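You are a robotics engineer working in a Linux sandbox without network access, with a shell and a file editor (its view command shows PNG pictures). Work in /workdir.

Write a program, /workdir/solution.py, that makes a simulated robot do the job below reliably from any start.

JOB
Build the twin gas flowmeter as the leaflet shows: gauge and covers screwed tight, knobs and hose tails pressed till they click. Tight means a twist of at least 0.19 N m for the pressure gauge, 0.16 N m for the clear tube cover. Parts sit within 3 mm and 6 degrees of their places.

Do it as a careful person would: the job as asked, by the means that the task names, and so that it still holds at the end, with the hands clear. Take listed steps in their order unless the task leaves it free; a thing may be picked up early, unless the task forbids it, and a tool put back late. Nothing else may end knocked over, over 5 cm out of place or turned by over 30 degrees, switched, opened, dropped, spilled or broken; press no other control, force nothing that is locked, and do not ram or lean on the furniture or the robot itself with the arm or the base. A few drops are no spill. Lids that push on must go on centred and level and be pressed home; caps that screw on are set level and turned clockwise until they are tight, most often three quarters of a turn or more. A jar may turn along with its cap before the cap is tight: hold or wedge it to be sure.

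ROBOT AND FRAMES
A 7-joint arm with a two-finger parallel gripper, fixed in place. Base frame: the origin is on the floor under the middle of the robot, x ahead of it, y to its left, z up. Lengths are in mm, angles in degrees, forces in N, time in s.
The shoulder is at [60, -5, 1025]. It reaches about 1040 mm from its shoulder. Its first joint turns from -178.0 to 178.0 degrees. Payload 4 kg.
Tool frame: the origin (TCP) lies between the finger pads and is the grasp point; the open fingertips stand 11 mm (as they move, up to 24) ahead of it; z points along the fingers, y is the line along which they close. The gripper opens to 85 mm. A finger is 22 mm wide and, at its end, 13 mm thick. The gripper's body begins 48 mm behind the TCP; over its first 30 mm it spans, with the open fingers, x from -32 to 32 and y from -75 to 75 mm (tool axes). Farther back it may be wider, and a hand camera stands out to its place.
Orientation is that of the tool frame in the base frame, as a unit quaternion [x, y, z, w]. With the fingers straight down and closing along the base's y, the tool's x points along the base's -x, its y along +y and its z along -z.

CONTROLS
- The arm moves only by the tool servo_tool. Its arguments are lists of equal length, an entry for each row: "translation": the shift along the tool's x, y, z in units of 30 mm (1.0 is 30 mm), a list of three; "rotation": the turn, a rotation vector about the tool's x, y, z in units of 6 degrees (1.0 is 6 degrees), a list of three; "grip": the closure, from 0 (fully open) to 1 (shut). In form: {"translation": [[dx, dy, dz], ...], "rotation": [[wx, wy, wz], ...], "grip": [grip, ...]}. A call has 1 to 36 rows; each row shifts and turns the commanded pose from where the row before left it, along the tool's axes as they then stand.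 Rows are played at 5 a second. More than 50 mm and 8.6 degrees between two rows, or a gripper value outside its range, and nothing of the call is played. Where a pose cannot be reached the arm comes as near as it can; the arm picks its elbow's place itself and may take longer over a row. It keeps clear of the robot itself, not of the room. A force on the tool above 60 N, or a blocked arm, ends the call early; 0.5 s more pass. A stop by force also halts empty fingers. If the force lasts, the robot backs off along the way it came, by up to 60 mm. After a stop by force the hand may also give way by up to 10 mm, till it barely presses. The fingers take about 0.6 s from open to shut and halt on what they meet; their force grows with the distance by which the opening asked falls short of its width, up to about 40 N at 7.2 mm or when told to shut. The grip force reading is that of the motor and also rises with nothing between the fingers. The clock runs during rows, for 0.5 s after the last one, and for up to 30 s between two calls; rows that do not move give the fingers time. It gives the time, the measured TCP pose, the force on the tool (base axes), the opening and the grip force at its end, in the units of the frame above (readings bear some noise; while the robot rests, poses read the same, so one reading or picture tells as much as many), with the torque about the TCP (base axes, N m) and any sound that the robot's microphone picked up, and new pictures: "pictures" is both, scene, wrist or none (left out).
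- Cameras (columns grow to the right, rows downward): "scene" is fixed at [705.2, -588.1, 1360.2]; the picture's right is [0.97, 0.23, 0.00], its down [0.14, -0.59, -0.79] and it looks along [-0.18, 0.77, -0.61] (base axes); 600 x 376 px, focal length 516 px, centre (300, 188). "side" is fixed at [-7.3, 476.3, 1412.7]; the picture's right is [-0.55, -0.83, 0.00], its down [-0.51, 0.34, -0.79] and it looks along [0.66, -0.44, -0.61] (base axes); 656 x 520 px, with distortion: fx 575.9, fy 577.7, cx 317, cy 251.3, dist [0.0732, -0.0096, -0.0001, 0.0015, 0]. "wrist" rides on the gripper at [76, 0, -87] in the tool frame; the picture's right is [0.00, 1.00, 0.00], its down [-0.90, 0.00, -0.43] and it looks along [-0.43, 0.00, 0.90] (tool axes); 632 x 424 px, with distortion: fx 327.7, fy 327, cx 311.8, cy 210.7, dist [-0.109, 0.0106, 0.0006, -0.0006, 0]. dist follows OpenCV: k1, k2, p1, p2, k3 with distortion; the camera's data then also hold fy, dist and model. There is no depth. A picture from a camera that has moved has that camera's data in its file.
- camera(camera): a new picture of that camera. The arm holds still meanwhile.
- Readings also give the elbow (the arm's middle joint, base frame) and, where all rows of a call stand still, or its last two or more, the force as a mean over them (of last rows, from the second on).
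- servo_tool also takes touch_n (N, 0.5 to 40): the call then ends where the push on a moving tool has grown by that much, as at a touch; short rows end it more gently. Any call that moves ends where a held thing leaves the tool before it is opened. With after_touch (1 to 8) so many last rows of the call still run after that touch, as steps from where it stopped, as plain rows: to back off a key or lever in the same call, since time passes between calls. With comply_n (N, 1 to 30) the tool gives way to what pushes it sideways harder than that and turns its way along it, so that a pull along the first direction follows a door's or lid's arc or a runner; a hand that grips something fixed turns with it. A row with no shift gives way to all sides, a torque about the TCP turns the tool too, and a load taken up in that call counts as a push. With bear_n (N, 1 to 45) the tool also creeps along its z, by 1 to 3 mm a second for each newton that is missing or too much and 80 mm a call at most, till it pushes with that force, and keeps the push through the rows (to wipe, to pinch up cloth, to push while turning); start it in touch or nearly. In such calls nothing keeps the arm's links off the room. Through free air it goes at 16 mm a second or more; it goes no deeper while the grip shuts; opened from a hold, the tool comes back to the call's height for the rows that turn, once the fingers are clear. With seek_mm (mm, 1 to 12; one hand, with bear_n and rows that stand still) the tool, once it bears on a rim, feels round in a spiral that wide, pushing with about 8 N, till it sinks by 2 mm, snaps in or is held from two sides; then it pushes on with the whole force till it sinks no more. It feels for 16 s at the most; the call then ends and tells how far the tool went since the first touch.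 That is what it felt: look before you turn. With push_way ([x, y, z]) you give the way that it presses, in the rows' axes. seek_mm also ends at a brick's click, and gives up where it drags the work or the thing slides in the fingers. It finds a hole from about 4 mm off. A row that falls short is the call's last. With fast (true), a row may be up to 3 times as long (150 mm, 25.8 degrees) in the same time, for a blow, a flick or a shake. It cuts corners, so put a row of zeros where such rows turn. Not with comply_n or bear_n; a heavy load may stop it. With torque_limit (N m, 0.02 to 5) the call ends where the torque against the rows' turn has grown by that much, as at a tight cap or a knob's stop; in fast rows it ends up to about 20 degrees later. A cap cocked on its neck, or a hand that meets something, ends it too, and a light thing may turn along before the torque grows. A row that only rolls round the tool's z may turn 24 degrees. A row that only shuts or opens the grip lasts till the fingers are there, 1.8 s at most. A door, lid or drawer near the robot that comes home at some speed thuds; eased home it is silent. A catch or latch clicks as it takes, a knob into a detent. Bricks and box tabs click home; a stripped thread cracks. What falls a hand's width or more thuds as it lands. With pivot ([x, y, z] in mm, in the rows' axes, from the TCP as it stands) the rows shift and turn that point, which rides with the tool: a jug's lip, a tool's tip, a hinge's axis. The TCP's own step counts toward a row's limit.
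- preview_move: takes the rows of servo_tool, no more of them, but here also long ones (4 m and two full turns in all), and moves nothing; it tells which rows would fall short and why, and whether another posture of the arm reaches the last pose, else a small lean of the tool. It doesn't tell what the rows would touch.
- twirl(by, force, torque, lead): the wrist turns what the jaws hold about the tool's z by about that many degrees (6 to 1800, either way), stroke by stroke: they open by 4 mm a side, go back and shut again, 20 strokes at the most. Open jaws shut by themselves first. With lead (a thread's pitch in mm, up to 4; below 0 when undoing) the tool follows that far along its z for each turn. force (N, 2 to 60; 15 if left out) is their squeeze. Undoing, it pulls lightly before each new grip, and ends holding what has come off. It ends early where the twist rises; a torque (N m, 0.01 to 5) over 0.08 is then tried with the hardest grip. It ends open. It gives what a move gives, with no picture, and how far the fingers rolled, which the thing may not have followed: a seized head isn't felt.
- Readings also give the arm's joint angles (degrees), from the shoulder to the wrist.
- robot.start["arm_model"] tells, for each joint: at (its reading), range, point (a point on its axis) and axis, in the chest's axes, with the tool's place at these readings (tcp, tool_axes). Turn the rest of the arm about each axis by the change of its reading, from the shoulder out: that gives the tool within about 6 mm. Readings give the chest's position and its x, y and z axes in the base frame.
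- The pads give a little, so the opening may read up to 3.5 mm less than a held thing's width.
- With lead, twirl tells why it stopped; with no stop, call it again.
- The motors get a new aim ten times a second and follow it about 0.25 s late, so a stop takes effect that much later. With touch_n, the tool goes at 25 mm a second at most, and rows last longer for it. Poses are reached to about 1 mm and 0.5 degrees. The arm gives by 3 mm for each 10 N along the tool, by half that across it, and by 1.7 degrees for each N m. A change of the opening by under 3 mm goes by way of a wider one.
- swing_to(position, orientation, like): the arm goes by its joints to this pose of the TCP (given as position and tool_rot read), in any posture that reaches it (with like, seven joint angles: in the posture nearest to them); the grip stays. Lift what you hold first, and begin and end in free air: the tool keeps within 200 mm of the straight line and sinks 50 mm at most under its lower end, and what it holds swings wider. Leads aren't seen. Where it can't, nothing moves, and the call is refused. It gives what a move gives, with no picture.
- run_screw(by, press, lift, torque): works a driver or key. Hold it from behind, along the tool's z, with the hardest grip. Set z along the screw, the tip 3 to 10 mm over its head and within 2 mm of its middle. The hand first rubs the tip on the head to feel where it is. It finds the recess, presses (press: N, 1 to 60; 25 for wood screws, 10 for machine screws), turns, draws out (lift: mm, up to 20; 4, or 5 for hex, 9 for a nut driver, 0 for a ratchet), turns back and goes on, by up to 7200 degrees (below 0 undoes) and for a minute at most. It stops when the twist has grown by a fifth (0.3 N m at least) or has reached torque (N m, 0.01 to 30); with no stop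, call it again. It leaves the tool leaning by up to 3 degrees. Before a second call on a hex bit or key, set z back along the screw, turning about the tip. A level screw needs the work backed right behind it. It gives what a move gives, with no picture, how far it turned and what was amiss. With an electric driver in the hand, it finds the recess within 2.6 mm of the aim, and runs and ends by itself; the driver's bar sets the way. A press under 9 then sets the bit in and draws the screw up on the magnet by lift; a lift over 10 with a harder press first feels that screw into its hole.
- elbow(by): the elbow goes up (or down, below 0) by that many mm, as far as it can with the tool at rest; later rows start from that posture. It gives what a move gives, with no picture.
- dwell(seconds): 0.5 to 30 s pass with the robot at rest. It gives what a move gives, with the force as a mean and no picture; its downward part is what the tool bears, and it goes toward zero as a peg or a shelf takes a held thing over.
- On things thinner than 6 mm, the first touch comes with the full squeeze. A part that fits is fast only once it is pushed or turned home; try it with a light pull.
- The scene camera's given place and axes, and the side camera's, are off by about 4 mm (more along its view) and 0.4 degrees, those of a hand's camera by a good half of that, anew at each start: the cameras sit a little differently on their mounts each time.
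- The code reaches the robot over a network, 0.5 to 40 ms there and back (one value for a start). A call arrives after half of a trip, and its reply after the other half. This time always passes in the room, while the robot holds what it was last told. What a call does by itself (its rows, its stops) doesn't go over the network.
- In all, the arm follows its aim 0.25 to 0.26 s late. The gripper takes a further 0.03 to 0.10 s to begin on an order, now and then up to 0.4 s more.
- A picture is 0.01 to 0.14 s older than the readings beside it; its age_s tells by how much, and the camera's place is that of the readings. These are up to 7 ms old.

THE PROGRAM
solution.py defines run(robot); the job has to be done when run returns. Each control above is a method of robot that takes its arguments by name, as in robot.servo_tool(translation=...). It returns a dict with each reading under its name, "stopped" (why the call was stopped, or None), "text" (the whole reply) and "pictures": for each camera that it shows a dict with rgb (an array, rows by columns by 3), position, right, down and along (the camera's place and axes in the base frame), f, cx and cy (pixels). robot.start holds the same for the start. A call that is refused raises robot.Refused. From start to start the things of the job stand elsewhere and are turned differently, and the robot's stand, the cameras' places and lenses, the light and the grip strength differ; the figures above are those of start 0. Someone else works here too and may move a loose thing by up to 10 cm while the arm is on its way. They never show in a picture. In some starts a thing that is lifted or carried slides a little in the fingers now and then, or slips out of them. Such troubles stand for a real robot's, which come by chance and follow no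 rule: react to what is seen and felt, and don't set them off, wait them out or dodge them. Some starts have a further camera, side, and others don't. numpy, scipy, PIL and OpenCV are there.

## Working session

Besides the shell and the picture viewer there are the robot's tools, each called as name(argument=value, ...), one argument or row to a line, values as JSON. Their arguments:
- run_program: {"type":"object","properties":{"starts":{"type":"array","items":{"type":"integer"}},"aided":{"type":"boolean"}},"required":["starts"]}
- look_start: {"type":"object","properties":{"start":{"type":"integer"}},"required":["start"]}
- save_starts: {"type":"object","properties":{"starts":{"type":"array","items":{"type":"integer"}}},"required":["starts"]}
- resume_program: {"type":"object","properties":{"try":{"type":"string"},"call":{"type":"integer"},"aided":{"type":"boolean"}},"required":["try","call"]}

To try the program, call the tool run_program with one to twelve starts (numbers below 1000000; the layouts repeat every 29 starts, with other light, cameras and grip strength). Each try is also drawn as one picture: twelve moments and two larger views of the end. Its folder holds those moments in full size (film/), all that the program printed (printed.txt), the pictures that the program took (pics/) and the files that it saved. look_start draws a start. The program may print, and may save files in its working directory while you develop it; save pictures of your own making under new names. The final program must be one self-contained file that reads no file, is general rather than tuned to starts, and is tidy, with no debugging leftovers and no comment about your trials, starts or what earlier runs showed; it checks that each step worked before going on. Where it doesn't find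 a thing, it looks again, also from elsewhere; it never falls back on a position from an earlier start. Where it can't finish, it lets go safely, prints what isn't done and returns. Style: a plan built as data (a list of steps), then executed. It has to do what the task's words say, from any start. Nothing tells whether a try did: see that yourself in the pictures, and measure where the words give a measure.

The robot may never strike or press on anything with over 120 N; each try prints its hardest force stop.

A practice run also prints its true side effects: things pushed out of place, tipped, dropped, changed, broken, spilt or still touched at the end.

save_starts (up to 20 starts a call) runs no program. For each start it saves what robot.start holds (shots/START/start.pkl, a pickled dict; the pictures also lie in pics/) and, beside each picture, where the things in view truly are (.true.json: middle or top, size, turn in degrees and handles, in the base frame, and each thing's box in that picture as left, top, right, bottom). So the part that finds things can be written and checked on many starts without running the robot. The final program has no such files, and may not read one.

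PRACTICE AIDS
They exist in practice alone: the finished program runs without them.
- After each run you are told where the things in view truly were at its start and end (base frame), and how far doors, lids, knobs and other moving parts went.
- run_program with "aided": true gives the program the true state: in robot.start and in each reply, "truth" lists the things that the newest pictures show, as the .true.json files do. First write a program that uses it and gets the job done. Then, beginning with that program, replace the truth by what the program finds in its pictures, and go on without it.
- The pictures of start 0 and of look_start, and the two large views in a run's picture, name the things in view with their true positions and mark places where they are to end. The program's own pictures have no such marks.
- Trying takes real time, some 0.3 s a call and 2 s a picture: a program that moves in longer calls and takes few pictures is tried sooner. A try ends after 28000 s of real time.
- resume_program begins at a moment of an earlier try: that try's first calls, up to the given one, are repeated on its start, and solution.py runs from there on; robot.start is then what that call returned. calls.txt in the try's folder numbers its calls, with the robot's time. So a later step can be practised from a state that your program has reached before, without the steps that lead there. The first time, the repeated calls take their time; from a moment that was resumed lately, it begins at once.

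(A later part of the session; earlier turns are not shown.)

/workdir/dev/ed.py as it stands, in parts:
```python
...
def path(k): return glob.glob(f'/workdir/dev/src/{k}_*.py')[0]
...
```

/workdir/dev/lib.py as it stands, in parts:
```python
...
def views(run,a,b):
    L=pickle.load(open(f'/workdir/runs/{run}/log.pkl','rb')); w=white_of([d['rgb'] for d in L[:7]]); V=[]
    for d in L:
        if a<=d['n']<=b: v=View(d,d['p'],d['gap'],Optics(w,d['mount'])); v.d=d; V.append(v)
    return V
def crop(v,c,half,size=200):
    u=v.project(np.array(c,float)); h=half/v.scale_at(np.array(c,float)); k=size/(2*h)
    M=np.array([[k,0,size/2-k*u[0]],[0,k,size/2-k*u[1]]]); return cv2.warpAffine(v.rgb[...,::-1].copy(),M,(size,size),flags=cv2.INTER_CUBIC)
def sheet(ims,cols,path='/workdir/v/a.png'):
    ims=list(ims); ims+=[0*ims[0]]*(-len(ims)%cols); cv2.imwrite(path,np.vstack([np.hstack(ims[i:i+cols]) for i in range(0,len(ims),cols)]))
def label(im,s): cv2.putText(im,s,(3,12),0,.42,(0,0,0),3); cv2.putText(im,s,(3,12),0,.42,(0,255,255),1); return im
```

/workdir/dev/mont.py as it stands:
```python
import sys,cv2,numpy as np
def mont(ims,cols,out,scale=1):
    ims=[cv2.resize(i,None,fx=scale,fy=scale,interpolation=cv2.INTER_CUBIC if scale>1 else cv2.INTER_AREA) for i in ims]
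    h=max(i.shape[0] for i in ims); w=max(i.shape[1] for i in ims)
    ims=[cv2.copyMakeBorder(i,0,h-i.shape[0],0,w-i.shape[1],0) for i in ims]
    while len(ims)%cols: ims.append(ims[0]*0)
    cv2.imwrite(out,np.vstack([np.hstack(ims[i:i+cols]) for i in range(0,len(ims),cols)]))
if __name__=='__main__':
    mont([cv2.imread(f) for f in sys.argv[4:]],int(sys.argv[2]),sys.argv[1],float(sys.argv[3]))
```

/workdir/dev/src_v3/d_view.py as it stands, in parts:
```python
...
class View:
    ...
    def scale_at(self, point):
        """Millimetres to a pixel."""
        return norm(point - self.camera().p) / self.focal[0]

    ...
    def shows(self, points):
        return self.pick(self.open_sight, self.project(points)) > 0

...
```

run_program(
  starts=[203,204,205,206,207,208,209,210,211,212,213,214],
  aided=false,
)

```text
start 203: the program ran to its end; ended at 1430 s after 795 calls; force stops 0; side effects: none; picture: runs/024_start203/film.png
truly, at the start (base frame, mm): gas block middle [676.0, -46.0, 768.0], turned -136.0 degrees; rubber seal cup middle [559.0, 185.0, 769.0], turned -60.0 degrees; scale tube middle [524.0, 318.0, 784.0], turned -51.0 degrees; red float middle [583.0, -3.0, 749.0], turned -136.0 degrees; white tube stopper middle [501.0, 17.0, 750.0], turned 44.0 degrees; rubber seal cup middle [456.0, 288.0, 769.0], turned 7.0 degrees; scale tube middle [565.0, 268.0, 784.0], turned -51.0 degrees; red float middle [632.0, 54.0, 749.0], turned 154.0 degrees; white tube stopper middle [767.0, 148.0, 750.0], turned 28.0 degrees; pressure gauge middle [399.0, 175.0, 776.0], turned -51.0 degrees; clear tube cover middle [496.0, 224.0, 811.0], turned -4.0 degrees; green valve knob middle [456.0, 348.0, 769.0], turned 176.0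 degrees; brass hose tail middle [637.0, 136.0, 760.0], turned 123.0 degrees; clear tube cover middle [620.0, 213.0, 811.0], turned -9.0 degrees; green valve knob middle [377.0, 253.0, 769.0], turned 146.0 degrees; brass hose tail middle [811.0, 98.0, 760.0], turned -95.0 degrees
truly, at the end (base frame, mm): gas block middle [676.0, -46.0, 768.0], turned -136.0 degrees; rubber seal cup middle [731.0, -13.0, 788.0], turned -68.0 degrees; scale tube middle [641.0, -99.0, 823.0], turned -95.0 degrees; red float middle [640.0, -99.0, 812.0], turned -103.0 degrees; white tube stopper middle [641.0, -99.0, 865.0], turned 32.0 degrees; rubber seal cup middle [641.0, -99.0, 788.0], turned 25.0 degrees; scale tube middle [731.0, -13.0, 823.0], turned -66.0 degrees; red float middle [730.0, -13.0, 812.0], turned 148.0 degrees; white tube stopper middle [731.0, -13.0, 865.0], turned 12.0 degrees; pressure gauge middle [685.0, -56.0, 803.0], turned -80.0 degrees; clear tube cover middle [640.0, -99.0, 831.0], turned -35.0 degrees; green valve knob middle [672.0, -6.0, 794.0], turned 94.0 degrees; brass hose tail middle [604.0, -72.0, 802.0], turned 28.0 degrees; clear tube cover middle [730.0, -13.0, 831.0], turned -25.0 degrees; green valve knob middle [636.0, -41.0, 794.0], turned 103.0 degrees; brass hose tail middle [705.0, 25.0, 802.0], turned -101.0 degrees
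The flowmeter is built.

start 204: the program ran to its end; ended at 1721 s after 883 calls; force stops 0; side effects: none; picture: runs/024_start204/film.png
truly, at the start (base frame, mm): gas block middle [815.0, 25.0, 768.0], turned -149.0 degrees; rubber seal cup middle [460.0, 344.0, 769.0], turned 61.0 degrees; scale tube middle [609.0, 450.0, 784.0], turned -49.0 degrees; red float middle [320.0, 311.0, 749.0], turned -161.0 degrees; white tube stopper middle [465.0, 216.0, 750.0], turned 144.0 degrees; rubber seal cup middle [473.0, 396.0, 769.0], turned -117.0 degrees; scale tube middle [652.0, 402.0, 784.0], turned -49.0 degrees; red float middle [450.0, 495.0, 749.0], turned -72.0 degrees; white tube stopper middle [649.0, 103.0, 750.0], turned -126.0 degrees; pressure gauge middle [490.0, 302.0, 776.0], turned -49.0 degrees; clear tube cover middle [622.0, 328.0, 811.0], turned 142.0 degrees; green valve knob middle [415.0, 378.0, 769.0], turned -49.0 degrees; brass hose tail middle [495.0, 164.0, 760.0], turned -141.0 degrees; clear tube cover middle [540.0, 387.0, 811.0], turned 29.0 degrees; green valve knob middle [530.0, 238.0, 769.0], turned 153.0 degrees; brass hose tail middle [363.0, 456.0, 760.0], turned -143.0 degrees
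truly, at the end (base frame, mm): gas block middle [815.0, 24.0, 768.0], turned -149.0 degrees; rubber seal cup middle [769.0, -20.0, 788.0], turned 21.0 degrees; scale tube middle [769.0, -20.0, 823.0], turned -90.0 degrees; red float middle [768.0, -20.0, 812.0], turned -97.0 degrees; white tube stopper middle [769.0, -20.0, 865.0], turned -142.0 degrees; rubber seal cup middle [875.0, 45.0, 788.0], turned -86.0 degrees; scale tube middle [875.0, 45.0, 823.0], turned -20.0 degrees; red float middle [875.0, 46.0, 812.0], turned -48.0 degrees; white tube stopper middle [875.0, 45.0, 865.0], turned -73.0 degrees; pressure gauge middle [822.0, 13.0, 803.0], turned -16.0 degrees; clear tube cover middle [875.0, 45.0, 831.0], turned 148.0 degrees; green valve knob middle [820.0, 64.0, 794.0], turned 35.0 degrees; brass hose tail middle [739.0, 15.0, 802.0], turned -161.0 degrees; clear tube cover middle [769.0, -19.0, 831.0], turned -4.0 degrees; green valve knob middle [777.0, 38.0, 794.0], turned 180.0 degrees; brass hose tail middle [859.0, 87.0, 802.0], turned -133.0 degrees
The flowmeter is built.

start 205: the program ran to its end; ended at 1256 s after 743 calls; force stops 0; side effects: none; picture: runs/024_start205/film.png
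truly, at the start (base frame, mm): gas block middle [595.0, 153.0, 768.0], turned -131.0 degrees; rubber seal cup middle [404.0, 433.0, 770.0], turned 161.0 degrees; scale tube middle [538.0, 474.0, 784.0], turned -44.0 degrees; red float middle [352.0, 279.0, 749.0], turned -28.0 degrees; white tube stopper middle [267.0, 374.0, 750.0], turned -12.0 degrees; rubber seal cup middle [608.0, 324.0, 769.0], turned 52.0 degrees; scale tube middle [584.0, 429.0, 784.0], turned -44.0 degrees; red float middle [704.0, 347.0, 749.0], turned 63.0 degrees; white tube stopper middle [507.0, 575.0, 750.0], turned 106.0 degrees; pressure gauge middle [431.0, 317.0, 776.0], turned -44.0 degrees; clear tube cover middle [467.0, 478.0, 811.0], turned 14.0 degrees; green valve knob middle [562.0, 290.0, 769.0], turned 119.0 degrees; brass hose tail middle [272.0, 299.0, 760.0], turned 163.0 degrees; clear tube cover middle [631.0, 379.0, 811.0], turned -44.0 degrees; green valve knob middle [462.0, 266.0, 769.0], turned 84.0 degrees; brass hose tail middle [727.0, 107.0, 760.0], turned 155.0 degrees
truly, at the end (base frame, mm): gas block middle [595.0, 153.0, 768.0], turned -131.0 degrees; rubber seal cup middle [564.0, 97.0, 788.0], turned 119.0 degrees; scale tube middle [564.0, 98.0, 823.0], turned -78.0 degrees; red float middle [564.0, 97.0, 812.0], turned -92.0 degrees; white tube stopper middle [564.0, 97.0, 865.0], turned -63.0 degrees; rubber seal cup middle [646.0, 190.0, 788.0], turned 18.0 degrees; scale tube middle [646.0, 190.0, 823.0], turned -20.0 degrees; red float middle [647.0, 189.0, 812.0], turned -34.0 degrees; white tube stopper middle [646.0, 190.0, 865.0], turned 72.0 degrees; pressure gauge middle [605.0, 144.0, 803.0], turned -65.0 degrees; clear tube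 cover middle [564.0, 97.0, 831.0], turned -24.0 degrees; green valve knob middle [588.0, 192.0, 794.0], turned 147.0 degrees; brass hose tail middle [525.0, 121.0, 802.0], turned 122.0 degrees; clear tube cover middle [647.0, 190.0, 831.0], turned -53.0 degrees; green valve knob middle [555.0, 155.0, 794.0], turned 65.0 degrees; brass hose tail middle [618.0, 226.0, 802.0], turned 167.0 degrees
press the left valve knob till it clicks: the fingers did not close on the valve knob
The flowmeter is built.

start 206: the program ran to its end; ended at 1564 s after 821 calls; force stops 0; side effects: none; picture: runs/024_start206/film.png
truly, at the start (base frame, mm): gas block middle [745.0, 166.0, 768.0], turned -41.0 degrees; rubber seal cup middle [519.0, 301.0, 769.0], turned 152.0 degrees; scale tube middle [551.0, 484.0, 784.0], turned -45.0 degrees; red float middle [621.0, 495.0, 749.0], turned -56.0 degrees; white tube stopper middle [429.0, 260.0, 750.0], turned -167.0 degrees; rubber seal cup middle [528.0, 365.0, 769.0], turned 54.0 degrees; scale tube middle [597.0, 439.0, 784.0], turned -45.0 degrees; red float middle [632.0, 291.0, 749.0], turned 57.0 degrees; white tube stopper middle [585.0, 175.0, 750.0], turned -126.0 degrees; pressure gauge middle [442.0, 329.0, 776.0], turned -45.0 degrees; clear tube cover middle [473.0, 482.0, 811.0], turned -83.0 degrees; green valve knob middle [397.0, 446.0, 769.0], turned 133.0 degrees; brass hose tail middle [598.0, 107.0, 760.0], turned 8.0 degrees; clear tube cover middle [615.0, 372.0, 811.0], turned 180.0 degrees; green valve knob middle [448.0, 422.0, 769.0], turned 19.0 degrees; brass hose tail middle [722.0, 373.0, 760.0], turned 161.0 degrees
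truly, at the end (base frame, mm): gas block middle [744.0, 166.0, 768.0], turned -41.0 degrees; rubber seal cup middle [800.0, 136.0, 788.0], turned 69.0 degrees; scale tube middle [706.0, 217.0, 823.0], turned -72.0 degrees; red float middle [801.0, 136.0, 812.0], turned -95.0 degrees; white tube stopper middle [707.0, 217.0, 865.0], turned 161.0 degrees; rubber seal cup middle [706.0, 217.0, 788.0], turned 33.0 degrees; scale tube middle [800.0, 136.0, 823.0], turned -13.0 degrees; red float middle [707.0, 217.0, 812.0], turned -70.0 degrees; white tube stopper middle [801.0, 136.0, 865.0], turned -74.0 degrees; pressure gauge middle [753.0, 177.0, 803.0], turned -6.0 degrees; clear tube cover middle [706.0, 217.0, 831.0], turned -156.0 degrees; green valve knob middle [705.0, 159.0, 794.0], turned 91.0 degrees; brass hose tail middle [777.0, 97.0, 802.0], turned 52.0 degrees; clear tube cover middle [800.0, 136.0, 831.0], turned -155.0 degrees; green valve knob middle [743.0, 126.0, 794.0], turned -3.0 degrees; brass hose tail middle [671.0, 188.0, 802.0], turned 149.0 degrees
The flowmeter is built.

start 207: the program ran to its end; ended at 1320 s after 761 calls; force stops 0; side effects: none; picture: runs/024_start207/film.png
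truly, at the start (base frame, mm): gas block middle [656.0, 30.0, 768.0], turned -30.0 degrees; rubber seal cup middle [455.0, 480.0, 769.0], turned -21.0 degrees; scale tube middle [516.0, 448.0, 784.0], turned -45.0 degrees; red float middle [513.0, 132.0, 749.0], turned -46.0 degrees; white tube stopper middle [366.0, 224.0, 750.0], turned 133.0 degrees; rubber seal cup middle [450.0, 250.0, 769.0], turned -121.0 degrees; scale tube middle [561.0, 403.0, 784.0], turned -45.0 degrees; red float middle [532.0, 200.0, 749.0], turned -19.0 degrees; white tube stopper middle [418.0, 202.0, 750.0], turned -38.0 degrees; pressure gauge middle [407.0, 294.0, 776.0], turned -45.0 degrees; clear tube cover middle [475.0, 332.0, 811.0], turned -6.0 degrees; green valve knob middle [341.0, 394.0, 769.0], turned 53.0 degrees; brass hose tail middle [466.0, 116.0, 760.0], turned 102.0 degrees; clear tube cover middle [572.0, 347.0, 811.0], turned 26.0 degrees; green valve knob middle [441.0, 424.0, 769.0], turned -108.0 degrees; brass hose tail middle [495.0, 575.0, 760.0], turned 160.0 degrees
truly, at the end (base frame, mm): gas block middle [656.0, 30.0, 768.0], turned -30.0 degrees; rubber seal cup middle [716.0, 11.0, 788.0], turned -61.0 degrees; scale tube middle [609.0, 72.0, 823.0], turned -82.0 degrees; red float middle [609.0, 73.0, 812.0], turned -59.0 degrees; white tube stopper middle [609.0, 72.0, 865.0], turned 104.0 degrees; rubber seal cup middle [609.0, 72.0, 788.0], turned -148.0 degrees; scale tube middle [716.0, 11.0, 823.0], turned -113.0 degrees; red float middle [716.0, 11.0, 812.0], turned 26.0 degrees; white tube stopper middle [716.0, 11.0, 865.0], turned 115.0 degrees; pressure gauge middle [663.0, 42.0, 803.0], turned -73.0 degrees; clear tube cover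 middle [610.0, 73.0, 831.0], turned -34.0 degrees; green valve knob middle [619.0, 15.0, 794.0], turned 0.0 degrees; brass hose tail middle [580.0, 38.0, 802.0], turned 90.0 degrees; clear tube cover middle [717.0, 11.0, 831.0], turned -4.0 degrees; green valve knob middle [662.0, -10.0, 794.0], turned 153.0 degrees; brass hose tail middle [701.0, -32.0, 802.0], turned 104.0 degrees
The flowmeter is built.

start 208: the program ran to its end; ended at 1452 s after 800 calls; force stops 0; side effects: none; picture: runs/024_start208/film.png
truly, at the start (base frame, mm): gas block middle [708.0, 44.0, 768.0], turned 3.0 degrees; rubber seal cup middle [521.0, 375.0, 769.0], turned 13.0 degrees; scale tube middle [552.0, 342.0, 784.0], turned -45.0 degrees; red float middle [335.0, 180.0, 749.0], turned 167.0 degrees; white tube stopper middle [458.0, 58.0, 750.0], turned 104.0 degrees; rubber seal cup middle [351.0, 264.0, 769.0], turned -174.0 degrees; scale tube middle [597.0, 297.0, 784.0], turned -45.0 degrees; red float middle [458.0, 109.0, 749.0], turned 44.0 degrees; white tube stopper middle [430.0, 64.0, 750.0], turned -18.0 degrees; pressure gauge middle [442.0, 187.0, 776.0], turned -45.0 degrees; clear tube cover middle [457.0, 356.0, 811.0], turned -153.0 degrees; green valve knob middle [434.0, 269.0, 769.0], turned -166.0 degrees; brass hose tail middle [388.0, 117.0, 760.0], turned 88.0 degrees; clear tube cover middle [558.0, 187.0, 811.0], turned 147.0 degrees; green valve knob middle [522.0, 129.0, 769.0], turned 81.0 degrees; brass hose tail middle [298.0, 296.0, 760.0], turned -48.0 degrees
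truly, at the end (base frame, mm): gas block middle [708.0, 44.0, 768.0], turned 3.0 degrees; rubber seal cup middle [770.0, 60.0, 788.0], turned -141.0 degrees; scale tube middle [645.0, 54.0, 823.0], turned -75.0 degrees; red float middle [770.0, 61.0, 812.0], turned -88.0 degrees; white tube stopper middle [769.0, 61.0, 865.0], turned -36.0 degrees; rubber seal cup middle [645.0, 54.0, 788.0], turned 148.0 degrees; scale tube middle [769.0, 61.0, 823.0], turned -69.0 degrees; red float middle [645.0, 54.0, 812.0], turned 1.0 degrees; white tube stopper middle [645.0, 54.0, 865.0], turned -7.0 degrees; pressure gauge middle [707.0, 57.0, 803.0], turned -61.0 degrees; clear tube cover middle [769.0, 61.0, 831.0], turned 145.0 degrees; green valve knob middle [735.0, 14.0, 794.0], turned 140.0 degrees; brass hose tail middle [640.0, 8.0, 802.0], turned 70.0 degrees; clear tube cover middle [645.0, 54.0, 831.0], turned 139.0 degrees; green valve knob middle [685.0, 11.0, 794.0], turned 48.0 degrees; brass hose tail middle [780.0, 16.0, 802.0], turned 22.0 degrees
The flowmeter is built.

start 209: the program ran to its end; ended at 1686 s after 955 calls; force stops 0; side effects: none; picture: runs/024_start209/film.png
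truly, at the start (base frame, mm): gas block middle [718.0, 37.0, 768.0], turned -176.0 degrees; rubber seal cup middle [520.0, 147.0, 769.0], turned 132.0 degrees; scale tube middle [554.0, 393.0, 784.0], turned -44.0 degrees; red float middle [602.0, 130.0, 749.0], turned -141.0 degrees; white tube stopper middle [459.0, 142.0, 750.0], turned 140.0 degrees; rubber seal cup middle [622.0, 264.0, 769.0], turned -157.0 degrees; scale tube middle [600.0, 348.0, 784.0], turned -44.0 degrees; red float middle [389.0, 168.0, 749.0], turned 8.0 degrees; white tube stopper middle [651.0, 398.0, 750.0], turned -154.0 degrees; pressure gauge middle [448.0, 235.0, 776.0], turned -44.0 degrees; clear tube cover middle [522.0, 434.0, 811.0], turned -150.0 degrees; green valve knob middle [508.0, 222.0, 769.0], turned 137.0 degrees; brass hose tail middle [351.0, 205.0, 760.0], turned -117.0 degrees; clear tube cover middle [544.0, 308.0, 811.0], turned 137.0 degrees; green valve knob middle [553.0, 248.0, 769.0], turned -137.0 degrees; brass hose tail middle [741.0, 229.0, 760.0], turned -26.0 degrees
truly, at the end (base frame, mm): gas block middle [718.0, 38.0, 768.0], turned -176.0 degrees; rubber seal cup middle [657.0, 19.0, 788.0], turned 115.0 degrees; scale tube middle [657.0, 19.0, 823.0], turned -140.0 degrees; red float middle [657.0, 19.0, 812.0], turned 74.0 degrees; white tube stopper middle [657.0, 19.0, 865.0], turned -143.0 degrees; rubber seal cup middle [780.0, 29.0, 788.0], turned 121.0 degrees; scale tube middle [781.0, 29.0, 823.0], turned -74.0 degrees; red float middle [781.0, 29.0, 812.0], turned 75.0 degrees; white tube stopper middle [781.0, 29.0, 865.0], turned 174.0 degrees; pressure gauge middle [719.0, 24.0, 803.0], turned -69.0 degrees; clear tube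 cover middle [781.0, 29.0, 831.0], turned -155.0 degrees; green valve knob middle [691.0, 67.0, 794.0], turned 70.0 degrees; brass hose tail middle [646.0, 64.0, 802.0], turned -146.0 degrees; clear tube cover middle [657.0, 19.0, 831.0], turned 107.0 degrees; green valve knob middle [741.0, 71.0, 794.0], turned 177.0 degrees; brass hose tail middle [786.0, 75.0, 802.0], turned -39.0 degrees
press the right valve knob till it clicks: the valve knob is no longer where it was
drop the left float into its tube: the float slipped out of the fingers
The flowmeter is built.

start 210: the program ran to its end; ended at 2662 s after 1339 calls; force stops 0; side effects: none; picture: runs/024_start210/film.png
truly, at the start (base frame, mm): gas block middle [827.0, 148.0, 768.0], turned 16.0 degrees; rubber seal cup middle [631.0, 390.0, 769.0], turned -57.0 degrees; scale tube middle [551.0, 484.0, 784.0], turned -45.0 degrees; red float middle [429.0, 542.0, 749.0], turned 126.0 degrees; white tube stopper middle [525.0, 592.0, 750.0], turned -48.0 degrees; rubber seal cup middle [509.0, 260.0, 769.0], turned -79.0 degrees; scale tube middle [597.0, 439.0, 784.0], turned -45.0 degrees; red float middle [610.0, 270.0, 749.0], turned 103.0 degrees; white tube stopper middle [373.0, 260.0, 750.0], turned 66.0 degrees; pressure gauge middle [442.0, 329.0, 776.0], turned -45.0 degrees; clear tube cover middle [420.0, 436.0, 811.0], turned 17.0 degrees; green valve knob middle [479.0, 540.0, 769.0], turned -58.0 degrees; brass hose tail middle [444.0, 198.0, 760.0], turned 73.0 degrees; clear tube cover middle [514.0, 394.0, 811.0], turned 178.0 degrees; green valve knob middle [564.0, 345.0, 769.0], turned 64.0 degrees; brass hose tail middle [340.0, 477.0, 760.0],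 turned -140.0 degrees
truly, at the end (base frame, mm): gas block middle [827.0, 148.0, 768.0], turned 16.0 degrees; rubber seal cup middle [882.0, 178.0, 789.0], turned -126.0 degrees; scale tube middle [763.0, 143.0, 823.0], turned -78.0 degrees; red float middle [882.0, 178.0, 812.0], turned -25.0 degrees; white tube stopper middle [655.0, 548.0, 750.0], turned 73.0 degrees; rubber seal cup middle [764.0, 143.0, 788.0], turned -37.0 degrees; scale tube middle [883.0, 178.0, 823.0], turned -139.0 degrees; red float middle [763.0, 142.0, 812.0], turned 129.0 degrees; white tube stopper middle [763.0, 143.0, 865.0], turned 143.0 degrees; pressure gauge middle [823.0, 161.0, 803.0], turned -71.0 degrees; clear tube cover middle [420.0, 436.0, 811.0], turned 17.0 degrees; green valve knob middle [860.0, 124.0, 794.0], turned -91.0 degrees; brass hose tail middle [768.0, 98.0, 802.0], turned 143.0 degrees; clear tube cover middle [514.0, 394.0, 811.0], turned 178.0 degrees; green valve knob middle [811.0, 111.0, 794.0], turned 18.0 degrees; brass hose tail middle [903.0, 137.0, 802.0], turned -138.0 degrees
put the stopper on the right tube: the stopper is no longer where it was
put the stopper on the right tube: the stopper did not stay where it was put
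put the stopper on the right tube: the stopper did not stay where it was put
put the stopper on the right tube: not in sight: stopper
put the stopper on the right tube: not in sight: stopper
put the stopper on the right tube: not in sight: stopper
put the stopper on the right tube: not in sight: stopper
Not done: put the stopper on the right tube; screw the left tube cover tight; screw the right tube cover tight

start 211: the program ran to its end; ended at 1185 s after 701 calls; force stops 0; side effects: none; picture: runs/024_start211/film.png
truly, at the start (base frame, mm): gas block middle [650.0, 44.0, 768.0], turned -122.0 degrees; rubber seal cup middle [363.0, 451.0, 769.0], turned 25.0 degrees; scale tube middle [453.0, 446.0, 784.0], turned -48.0 degrees; red float middle [462.0, 188.0, 749.0], turned 126.0 degrees; white tube stopper middle [251.0, 479.0, 750.0], turned 68.0 degrees; rubber seal cup middle [401.0, 254.0, 769.0], turned -29.0 degrees; scale tube middle [496.0, 399.0, 784.0], turned -48.0 degrees; red float middle [644.0, 227.0, 749.0], turned -7.0 degrees; white tube stopper middle [582.0, 442.0, 750.0], turned -164.0 degrees; pressure gauge middle [336.0, 297.0, 776.0], turned -48.0 degrees; clear tube cover middle [405.0, 494.0, 811.0], turned -48.0 degrees; green valve knob middle [272.0, 404.0, 769.0], turned -73.0 degrees; brass hose tail middle [206.0, 312.0, 760.0], turned 147.0 degrees; clear tube cover middle [492.0, 306.0, 811.0], turned 150.0 degrees; green valve knob middle [313.0, 373.0, 769.0], turned -138.0 degrees; brass hose tail middle [727.0, 248.0, 760.0], turned 123.0 degrees
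truly, at the end (base frame, mm): gas block middle [649.0, 44.0, 768.0], turned -121.0 degrees; rubber seal cup middle [692.0, 90.0, 788.0], turned -7.0 degrees; scale tube middle [628.0, -15.0, 823.0], turned -142.0 degrees; red float middle [629.0, -15.0, 812.0], turned 142.0 degrees; white tube stopper middle [628.0, -15.0, 865.0], turned -1.0 degrees; rubber seal cup middle [628.0, -15.0, 788.0], turned -64.0 degrees; scale tube middle [692.0, 90.0, 823.0], turned -81.0 degrees; red float middle [692.0, 91.0, 812.0], turned -36.0 degrees; white tube stopper middle [692.0, 90.0, 865.0], turned 165.0 degrees; pressure gauge middle [661.0, 37.0, 803.0], turned -83.0 degrees; clear tube cover middle [693.0, 90.0, 831.0], turned -98.0 degrees; green valve knob middle [609.0, 39.0, 794.0], turned -130.0 degrees; brass hose tail middle [586.0, 1.0, 802.0], turned 83.0 degrees; clear tube cover middle [628.0, -16.0, 831.0], turned 115.0 degrees; green valve knob middle [635.0, 82.0, 794.0], turned 146.0 degrees; brass hose tail middle [658.0, 121.0, 802.0], turned 117.0 degrees
The flowmeter is built.

start 212: the program ran to its end; ended at 1889 s after 949 calls; force stops 0; side effects: none; picture: runs/024_start212/film.png
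truly, at the start (base frame, mm): gas block middle [808.0, 168.0, 768.0], turned -116.0 degrees; rubber seal cup middle [558.0, 289.0, 769.0], turned 126.0 degrees; scale tube middle [599.0, 445.0, 784.0], turned -47.0 degrees; red float middle [711.0, 314.0, 749.0], turned -8.0 degrees; white tube stopper middle [763.0, 388.0, 750.0], turned -73.0 degrees; rubber seal cup middle [556.0, 376.0, 769.0], turned 154.0 degrees; scale tube middle [642.0, 397.0, 784.0], turned -47.0 degrees; red float middle [321.0, 300.0, 749.0], turned -123.0 degrees; white tube stopper middle [512.0, 160.0, 750.0], turned -11.0 degrees; pressure gauge middle [483.0, 295.0, 776.0], turned -47.0 degrees; clear tube cover middle [515.0, 442.0, 811.0], turned -154.0 degrees; green valve knob middle [406.0, 369.0, 769.0], turned -47.0 degrees; brass hose tail middle [330.0, 434.0, 760.0], turned -101.0 degrees; clear tube cover middle [611.0, 336.0, 811.0], turned 23.0 degrees; green valve knob middle [551.0, 212.0, 769.0], turned -47.0 degrees; brass hose tail middle [697.0, 58.0, 760.0], turned -6.0 degrees
truly, at the end (base frame, mm): gas block middle [809.0, 168.0, 768.0], turned -116.0 degrees; rubber seal cup middle [793.0, 107.0, 788.0], turned 57.0 degrees; scale tube middle [793.0, 106.0, 823.0], turned -63.0 degrees; red float middle [848.0, 217.0, 812.0], turned 123.0 degrees; white tube stopper middle [847.0, 218.0, 865.0], turned -117.0 degrees; rubber seal cup middle [847.0, 218.0, 788.0], turned 65.0 degrees; scale tube middle [847.0, 217.0, 823.0], turned -12.0 degrees; red float middle [793.0, 107.0, 812.0], turned -61.0 degrees; white tube stopper middle [793.0, 106.0, 865.0], turned 98.0 degrees; pressure gauge middle [821.0, 162.0, 803.0], turned -139.0 degrees; clear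 tube cover middle [848.0, 218.0, 831.0], turned -163.0 degrees; green valve knob middle [791.0, 205.0, 794.0], turned -53.0 degrees; brass hose tail middle [811.0, 245.0, 802.0], turned 145.0 degrees; clear tube cover middle [793.0, 107.0, 831.0], turned 48.0 degrees; green valve knob middle [769.0, 160.0, 794.0], turned -103.0 degrees; brass hose tail middle [749.0, 120.0, 802.0], turned -2.0 degrees
The flowmeter is built.

start 213: the program ran to its end; ended at 1508 s after 776 calls; force stops 0; side effects: none; picture: runs/024_start213/film.png
truly, at the start (base frame, mm): gas block middle [742.0, 99.0, 768.0], turned -132.0 degrees; rubber seal cup middle [641.0, 330.0, 769.0], turned -25.0 degrees; scale tube middle [538.0, 415.0, 784.0], turned -41.0 degrees; red float middle [560.0, 175.0, 749.0], turned -42.0 degrees; white tube stopper middle [723.0, 238.0, 750.0], turned 40.0 degrees; rubber seal cup middle [410.0, 331.0, 769.0], turned 110.0 degrees; scale tube middle [586.0, 373.0, 784.0], turned -41.0 degrees; red float middle [298.0, 298.0, 749.0], turned -53.0 degrees; white tube stopper middle [645.0, 154.0, 750.0], turned 45.0 degrees; pressure gauge middle [439.0, 253.0, 776.0], turned -41.0 degrees; clear tube cover middle [418.0, 402.0, 811.0], turned 118.0 degrees; green valve knob middle [466.0, 201.0, 769.0], turned 58.0 degrees; brass hose tail middle [490.0, 80.0, 760.0], turned 164.0 degrees; clear tube cover middle [511.0, 253.0, 811.0], turned -44.0 degrees; green valve knob middle [575.0, 250.0, 769.0], turned -126.0 degrees; brass hose tail middle [569.0, 524.0, 760.0], turned -103.0 degrees
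truly, at the end (base frame, mm): gas block middle [742.0, 99.0, 768.0], turned -132.0 degrees; rubber seal cup middle [794.0, 135.0, 788.0], turned -50.0 degrees; scale tube middle [710.0, 44.0, 823.0], turned -78.0 degrees; red float middle [795.0, 135.0, 812.0], turned 94.0 degrees; white tube stopper middle [795.0, 135.0, 865.0], turned 30.0 degrees; rubber seal cup middle [710.0, 44.0, 788.0], turned 53.0 degrees; scale tube middle [794.0, 135.0, 823.0], turned -66.0 degrees; red float middle [710.0, 43.0, 812.0], turned -101.0 degrees; white tube stopper middle [710.0, 44.0, 865.0], turned 35.0 degrees; pressure gauge middle [752.0, 90.0, 803.0], turned -2.0 degrees; clear tube cover middle [794.0, 135.0, 831.0], turned 130.0 degrees; green valve knob middle [702.0, 101.0, 794.0], turned -5.0 degrees; brass hose tail middle [672.0, 68.0, 802.0], turned 161.0 degrees; clear tube cover middle [711.0, 44.0, 831.0], turned -64.0 degrees; green valve knob middle [736.0, 138.0, 794.0], turned 40.0 degrees; brass hose tail middle [766.0, 172.0, 802.0], turned -135.0 degrees
The flowmeter is built.

start 214: the program ran to its end; ended at 1230 s after 699 calls; force stops 0; side effects: none; picture: runs/024_start214/film.png
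truly, at the start (base frame, mm): gas block middle [660.0, 61.0, 768.0], turned 9.0 degrees; rubber seal cup middle [302.0, 360.0, 769.0], turned 122.0 degrees; scale tube middle [453.0, 461.0, 784.0], turned -45.0 degrees; red float middle [508.0, 256.0, 749.0], turned 58.0 degrees; white tube stopper middle [445.0, 539.0, 750.0], turned 5.0 degrees; rubber seal cup middle [339.0, 388.0, 769.0], turned -61.0 degrees; scale tube middle [499.0, 416.0, 784.0], turned -45.0 degrees; red float middle [349.0, 583.0, 749.0], turned -98.0 degrees; white tube stopper middle [658.0, 294.0, 750.0], turned -10.0 degrees; pressure gauge middle [345.0, 305.0, 776.0], turned -45.0 degrees; clear tube cover middle [361.0, 482.0, 811.0], turned 56.0 degrees; green valve knob middle [420.0, 426.0, 769.0], turned 149.0 degrees; brass hose tail middle [227.0, 280.0, 760.0], turned 81.0 degrees; clear tube cover middle [525.0, 341.0, 811.0], turned -145.0 degrees; green valve knob middle [415.0, 294.0, 769.0], turned 109.0 degrees; brass hose tail middle [744.0, 259.0, 760.0], turned -34.0 degrees
truly, at the end (base frame, mm): gas block middle [660.0, 61.0, 768.0], turned 9.0 degrees; rubber seal cup middle [596.0, 64.0, 788.0], turned 72.0 degrees; scale tube middle [596.0, 64.0, 823.0], turned -87.0 degrees; red float middle [597.0, 65.0, 812.0], turned -142.0 degrees; white tube stopper middle [596.0, 64.0, 865.0], turned -28.0 degrees; rubber seal cup middle [719.0, 84.0, 788.0], turned -108.0 degrees; scale tube middle [718.0, 84.0, 823.0], turned -96.0 degrees; red float middle [718.0, 84.0, 812.0], turned -176.0 degrees; white tube stopper middle [719.0, 84.0, 865.0], turned -29.0 degrees; pressure gauge middle [658.0, 74.0, 803.0], turned -77.0 degrees; clear tube cover middle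 [597.0, 65.0, 831.0], turned 14.0 degrees; green valve knob middle [690.0, 34.0, 794.0], turned 37.0 degrees; brass hose tail middle [596.0, 19.0, 802.0], turned 24.0 degrees; clear tube cover middle [719.0, 84.0, 831.0], turned -170.0 degrees; green valve knob middle [640.0, 26.0, 794.0], turned 88.0 degrees; brass hose tail middle [734.0, 41.0, 802.0], turned -50.0 degrees
The flowmeter is built.
```

```bash
cd /workdir/dev; ./lg 024_start210 '' 210 | awk '/no longer/{f=1} f' | grep -v ' \. ' | head -90; ls -la ../runs/024_start210
```

```text
 1191 #606 /push_in/bring/turn_over/set_out/take/sight SETBACK the stopper is no longer where it was
 1195 #608 empty_hand
 1275 #647 inspect stopper 1
 1300 #659 inspect stopper -1 => <stopper [763. 143. 865.] s1 >
 1300 #659 check_column -1
 1313 #667 inspect float 1 => <float [883. 178. 812.] s0 >
 1313 #667 check_column 1
 1333 #678 study <stopper [600. 591. 750.] s0 > => <stopper [601. 596. 750.] s90 > m0.48 (1s)
 1333 #678 search stopper False False (2s)
 1333 #678 find_missing (2s)
 1333 #678 recover (4s)
 1333 #678 plan_turning <stopper [601. 596. 750.] s90 > [0] 2.5
 1333 #678 take <stopper [601. 596. 750.] s90 >
 1333 #678 set_out <stopper [601. 596. 750.] s90 > [0] 2.5
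 1333 #678 plan_turning <stopper [601. 596. 750.] s90 > [90 -90] 2.5
 1333 #678 take <stopper [601. 596. 750.] s90 >
 1333 #678 set_out <stopper [601. 596. 750.] s90 > [90 -90] 2.5
 1333 #678 plan_turning <stopper [601. 596. 750.] s90 > [0 90 -90 180] 0.8 (3s)
 1333 #678 take <stopper [601. 596. 750.] s90 > (3s)
 1333 #678 set_out <stopper [601. 596. 750.] s90 > [0 90 -90 180] 0.8 (3s)
 1343 #679 tcp [563.6 626.3 802.] az27 F [0.5, 0.5, -0.5] Tz -0.01 gap 0.2 q [-20 45 45 -53] 
 1343 #680 tcp [562. 628.6 803.3] az28 F [-0.2, 0.2, 0.0] Tz 0.02 gap 0.2 q [-20 45 45 -52] 
 1346 #681 tcp [561.6 627.3 781.6] az28 F [0.5, -0.2, 0.8] Tz -0.03 gap 0.2 q [-19 46 43 -54] 
 1347 #682 tcp [562.3 627.8 773.9] az28 F [-0.2, -0.4, -0.1] Tz -0.01 gap 0.2 q [-18 46 42 -54] 
 1348 #683 tcp [562.3 627.7 770.4] az28 F [0.0, -0.2, -0.1] Tz 0.01 gap 0.2 q [-18 46 42 -54] 
 1349 #684 tcp [562.2 627.7 768.] az28 F [0.0, -0.4, 0.5] Tz 0.0 gap 0.2 q [-18 46 41 -54] 
 1357 #685 tcp [614.6 537.3 767.] az28 F [-0.2, 0.4, 0.4] Tz 0.02 gap 0.2 q [-18 50 32 -54] 
 1358 #686 tcp [624.2 522.2 766.2] az28 F [-0.5, 0.5, 0.0] Tz 0.0 gap 0.2 q [-18 50 31 -53] 
 1359 #687 tcp [621.8 525.5 766.8] az28 F [-0.1, -0.6, -0.2] Tz 0.01 gap 0.2 q [-18 50 31 -53] 
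 1361 #688 tcp [621.5 526. 796.9] az28 F [0.0, -0.3, 0.7] Tz -0.03 gap 0.2 q [-20 48 34 -51] 
 1361 #688 nudge <stopper [601. 596. 750.] s90 > P[562. 628. 768.] az28 t30 P[624. 521. 768.] az28 t30 [50. -86.6 0.] => <stopper [651. 510. 750.] s90 >
 1377 #698 study <stopper [651. 510. 750.] s90 > m0.00 (1s)
 1377 #698 /push_in/bring/turn_over/find_again SETBACK the stopper did not stay where it was put
 1382 #700 empty_hand
 1454 #738 inspect stopper 1
 1477 #750 inspect stopper -1 => <stopper [763. 143. 865.] s1 > (1s)
 1477 #750 check_column -1 (1s)
 1491 #759 inspect float 1 => <float [883. 178. 812.] s0 >
 1491 #759 check_column 1
 1491 #759 search stopper False False (1s)
 1517 #770 study <stopper [635. 568. 750.] s90 > => <stopper [635. 568. 750.] s89 > m0.50 (1s)
 1517 #770 search stopper True False (7s)
 1517 #770 find_missing (8s)
 1517 #770 recover (10s)
 1517 #770 plan_turning <stopper [635. 568. 750.] s89 > [0] 2.5
 1517 #770 take <stopper [635. 568. 750.] s89 >
 1517 #770 set_out <stopper [635. 568. 750.] s89 > [0] 2.5
 1517 #770 plan_turning <stopper [635. 568. 750.] s89 > [90 -90] 2.5
 1517 #770 take <stopper [635. 568. 750.] s89 >
 1517 #770 set_out <stopper [635. 568. 750.] s89 > [90 -90] 2.5
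 1517 #770 plan_turning <stopper [635. 568. 750.] s89 > [0 90 -90 180] 0.8 (2s)
 1517 #770 take <stopper [635. 568. 750.] s89 > (2s)
 1517 #770 set_out <stopper [635. 568. 750.] s89 > [0 90 -90 180] 0.8 (2s)
 1522 #771 tcp [558.4 560.5 824.] az5 F [-0.8, -0.1, 0.6] Tz -0.03 gap 84.7 q [18 54 34 -105] 
 1528 #772 tcp [600.8 581. 821.6] az45 F [-0.3, -0.4, 0.5] Tz -0.02 gap 0.1 q [-26 39 37 -25] 
 1530 #774 tcp [600.6 580.3 801.8] az45 F [-0.1, -0.9, 0.3] Tz -0.03 gap 0.1 q [-7 15 29 -12] 
 1532 #775 tcp [602.8 580.2 783.4] az45 F [0.6, 0.0, 0.2] Tz 0.0 gap 0.1 q [-7 15 28 -12] 
 1534 #776 tcp [601. 581.5 774.5] az45 F [0.0, 0.4, -0.5] Tz 0.02 gap 0.1 q [-7 15 27 -12] 
 1535 #777 tcp [602.8 579.3 769.5] az45 F [-0.4, 0.8, -0.6] Tz -0.03 gap 0.1 q [-7 15 26 -12] 
 1535 #778 tcp [601.2 580.2 767.1] az45 F [-0.1, 0.2, 0.0] Tz 0.01 gap 0.1 q [-7 15 26 -12] 
 1543 #779 tcp [654.6 487.3 768.9] az44 F [0.5, -0.4, 0.1] Tz -0.01 gap 0.1 q [-12 16 22 -4] 
 1546 #780 tcp [669.2 459.6 769.3] az45 F [0.5, -0.5, -0.8] Tz -0.02 gap 0.1 q [-14 16 22 0] 
 1547 #781 tcp [667.7 464.1 768.9] az44 F [0.5, 0.0, -0.2] Tz 0.01 gap 0.1 q [-14 16 22 -1] 
 1549 #782 tcp [669.1 464.6 797.3] az45 F [0.0, -0.1, 0.2] Tz 0.01 gap 0.1 q [-15 15 25 0] 
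 1549 #782 nudge <stopper [635. 568. 750.] s89 > P[602. 580. 768.] az45 t30 P[670. 462. 768.] az45 t30 [65. -112.58 0.] => <stopper [700. 455. 750.] s89 >
 1577 #795 study <stopper [700. 455. 750.] s89 > m0.00 (1s)
 1577 #795 /push_in/bring/turn_over/find_again SETBACK the stopper did not stay where it was put
 1582 #797 empty_hand
 1656 #836 inspect stopper 1
 1679 #848 inspect stopper -1 => <stopper [763. 143. 864.] s1 > (1s)
 1679 #848 check_column -1 (1s)
 1692 #856 inspect float 1 => <float [883. 178. 812.] s0 >
 1692 #856 check_column 1
 1692 #856 search stopper False False (1s)
 1692 #856 search stopper True False (6s)
 1748 #887 search stopper False False (3s)
 1794 #898 study <stopper [753. 123. 788.] s53 > m0.14 (3s)
 1809 #905 study <stopper [352. 227. 750.] s91 > m0.03 (1s)
 1826 #915 study <stopper [797. 149. 828.] s91 > m0.12 (1s)
 1840 #923 study <stopper [302. 283. 750.] s91 > m0.15 (1s)
 1840 #923 search stopper True False (16s)
 1840 #923 /recover/find_missing SETBACK not in sight: stopper
 1844 #925 empty_hand
 1926 #964 inspect stopper 1
 1949 #976 inspect stopper -1 => <stopper [764. 143. 864.] s1 > (1s)
 1949 #976 check_column -1 (1s)
 1963 #985 inspect float 1 => <float [883. 178. 812.] s0 >
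 1963 #985 check_column 1
 1963 #985 search stopper False False (1s)
 1988 #994 study <stopper [653. 549. 750.] s50 > => <stopper [655. 548. 750.] s88 > m0.49 (1s)
total 200668
drwxr-xr-x   4 agent agent      4096 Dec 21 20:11 .
drwxr-xr-x 104 agent agent      4096 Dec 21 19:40 ..
-rw-r--r--   1 agent agent      4135 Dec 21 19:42 bench.pkl
-rw-r--r--   1 agent agent     30267 Jan  1  1970 calls.txt
drwxr-xr-x   2 agent agent      4096 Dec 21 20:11 film
-rw-r--r--   1 agent agent   1582043 Jan  1  1970 film.png
-rw-r--r--   1 agent agent 203656502 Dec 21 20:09 log.pkl
-rw-r--r--   1 agent agent     61414 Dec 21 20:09 log.txt
drwxr-xr-x   2 agent agent     20480 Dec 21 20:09 pics
-rw-r--r--   1 agent agent       566 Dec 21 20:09 printed.txt
-rw-r--r--   1 agent agent     95386 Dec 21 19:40 solution.py
```

```bash
cd /workdir/dev; ./lg 024_start210 '' 210 | awk '/ 1988 #994 study/{f=1} f' | grep -v ' tcp ' | head -50; cat > /tmp/t36.py <<'E'
import sys; sys.path.insert(0,'/workdir/dev')
from lib import *
V=views('024_start210',600,1010)
ims=[]
for c,a,b in (([525,592,750],600,607),([601,596,750],660,680),([635,568,750],690,772),([655,548,750],780,1000)):
    c=np.array(c,float)
    W=sorted([v for v in V if a<=v.d['n']<=b and v.shows(c)],key=lambda v:v.scale_at(c))[:6]
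    row=[label(crop(v,c,45),'%d %s %.2f'%(v.d['n'],v.d['name'].split('/')[-1],v.scale_at(c))) for v in W]
    ims+=row+[np.zeros((200,200,3),np.uint8)]*(6-len(row))
sheet(ims,6)
E
python /tmp/t36.py
```

```text
 1988 #994 study <stopper [653. 549. 750.] s50 > => <stopper [655. 548. 750.] s88 > m0.49 (1s)
 1988 #994 search stopper True False (7s)
 2032 #1025 search stopper False False (2s)
 2061 #1033 study <stopper [961. 346. 750.] s91 > m0.25 (1s)
 2075 #1042 study <stopper [355. 225. 750.] s92 > m0.05 (1s)
 2106 #1054 study <stopper [758. 117. 799.] s90 > m0.00 (2s)
 2120 #1062 study <stopper [276. 335. 750.] s90 > m0.04 (1s)
 2120 #1062 search stopper True False (16s)
 2120 #1062 /recover/find_missing SETBACK not in sight: stopper
 2125 #1064 empty_hand
 2157 #1089 take_stock => . missing ['stopper'] (1s)
 2200 #1103 inspect stopper 1
 2222 #1114 inspect stopper -1 => <stopper [763. 143. 865.] s1 >
 2222 #1114 check_column -1
 2236 #1123 inspect float 1 => <float [883. 178. 812.] s0 >
 2236 #1123 check_column 1
 2236 #1123 search stopper False False (1s)
 2262 #1133 study <stopper [919. 310. 750.] s92 > m0.32 (1s)
 2273 #1140 study <stopper [953. 129. 750.] s0 > m0.04 (1s)
 2273 #1140 search stopper True False (9s)
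 2317 #1171 search stopper False False (2s)
 2347 #1179 study <stopper [961. 347. 750.] s91 > m0.08 (1s)
 2381 #1192 study <stopper [769. 64. 788.] s91 > m0.13 (2s)
 2402 #1203 study <stopper [797. 149. 829.] s92 > m0.11 (1s)
 2415 #1211 study <stopper [272. 338. 750.] s90 > m0.04 (1s)
 2415 #1211 search stopper True False (17s)
 2415 #1211 /recover/find_missing SETBACK not in sight: stopper
 2420 #1213 empty_hand
 2452 #1238 take_stock => . missing ['stopper'] (1s)
 2496 #1252 inspect stopper 1
 2520 #1264 inspect stopper -1 => <stopper [763. 143. 865.] s0 > (1s)
 2520 #1264 check_column -1 (1s)
 2536 #1274 inspect float 1 => <float [883. 178. 812.] s0 >
 2536 #1274 check_column 1
 2556 #1284 study <stopper [655. 546. 750.] s0 > m0.37 (1s)
 2556 #1284 search stopper False False (2s)
 2556 #1284 search stopper True False (6s)
 2607 #1315 search stopper False False (2s)
 2630 #1321 study <stopper [352. 227. 750.] s91 > m0.03 (1s)
 2645 #1330 study <stopper [797. 149. 829.] s91 > m0.12 (1s)
 2657 #1337 study <stopper [267. 344. 750.] s90 > m0.05 (1s)
 2657 #1337 search stopper True False (14s)
 2657 #1337 /recover/find_missing SETBACK not in sight: stopper
 2662 #1339 empty_hand
```

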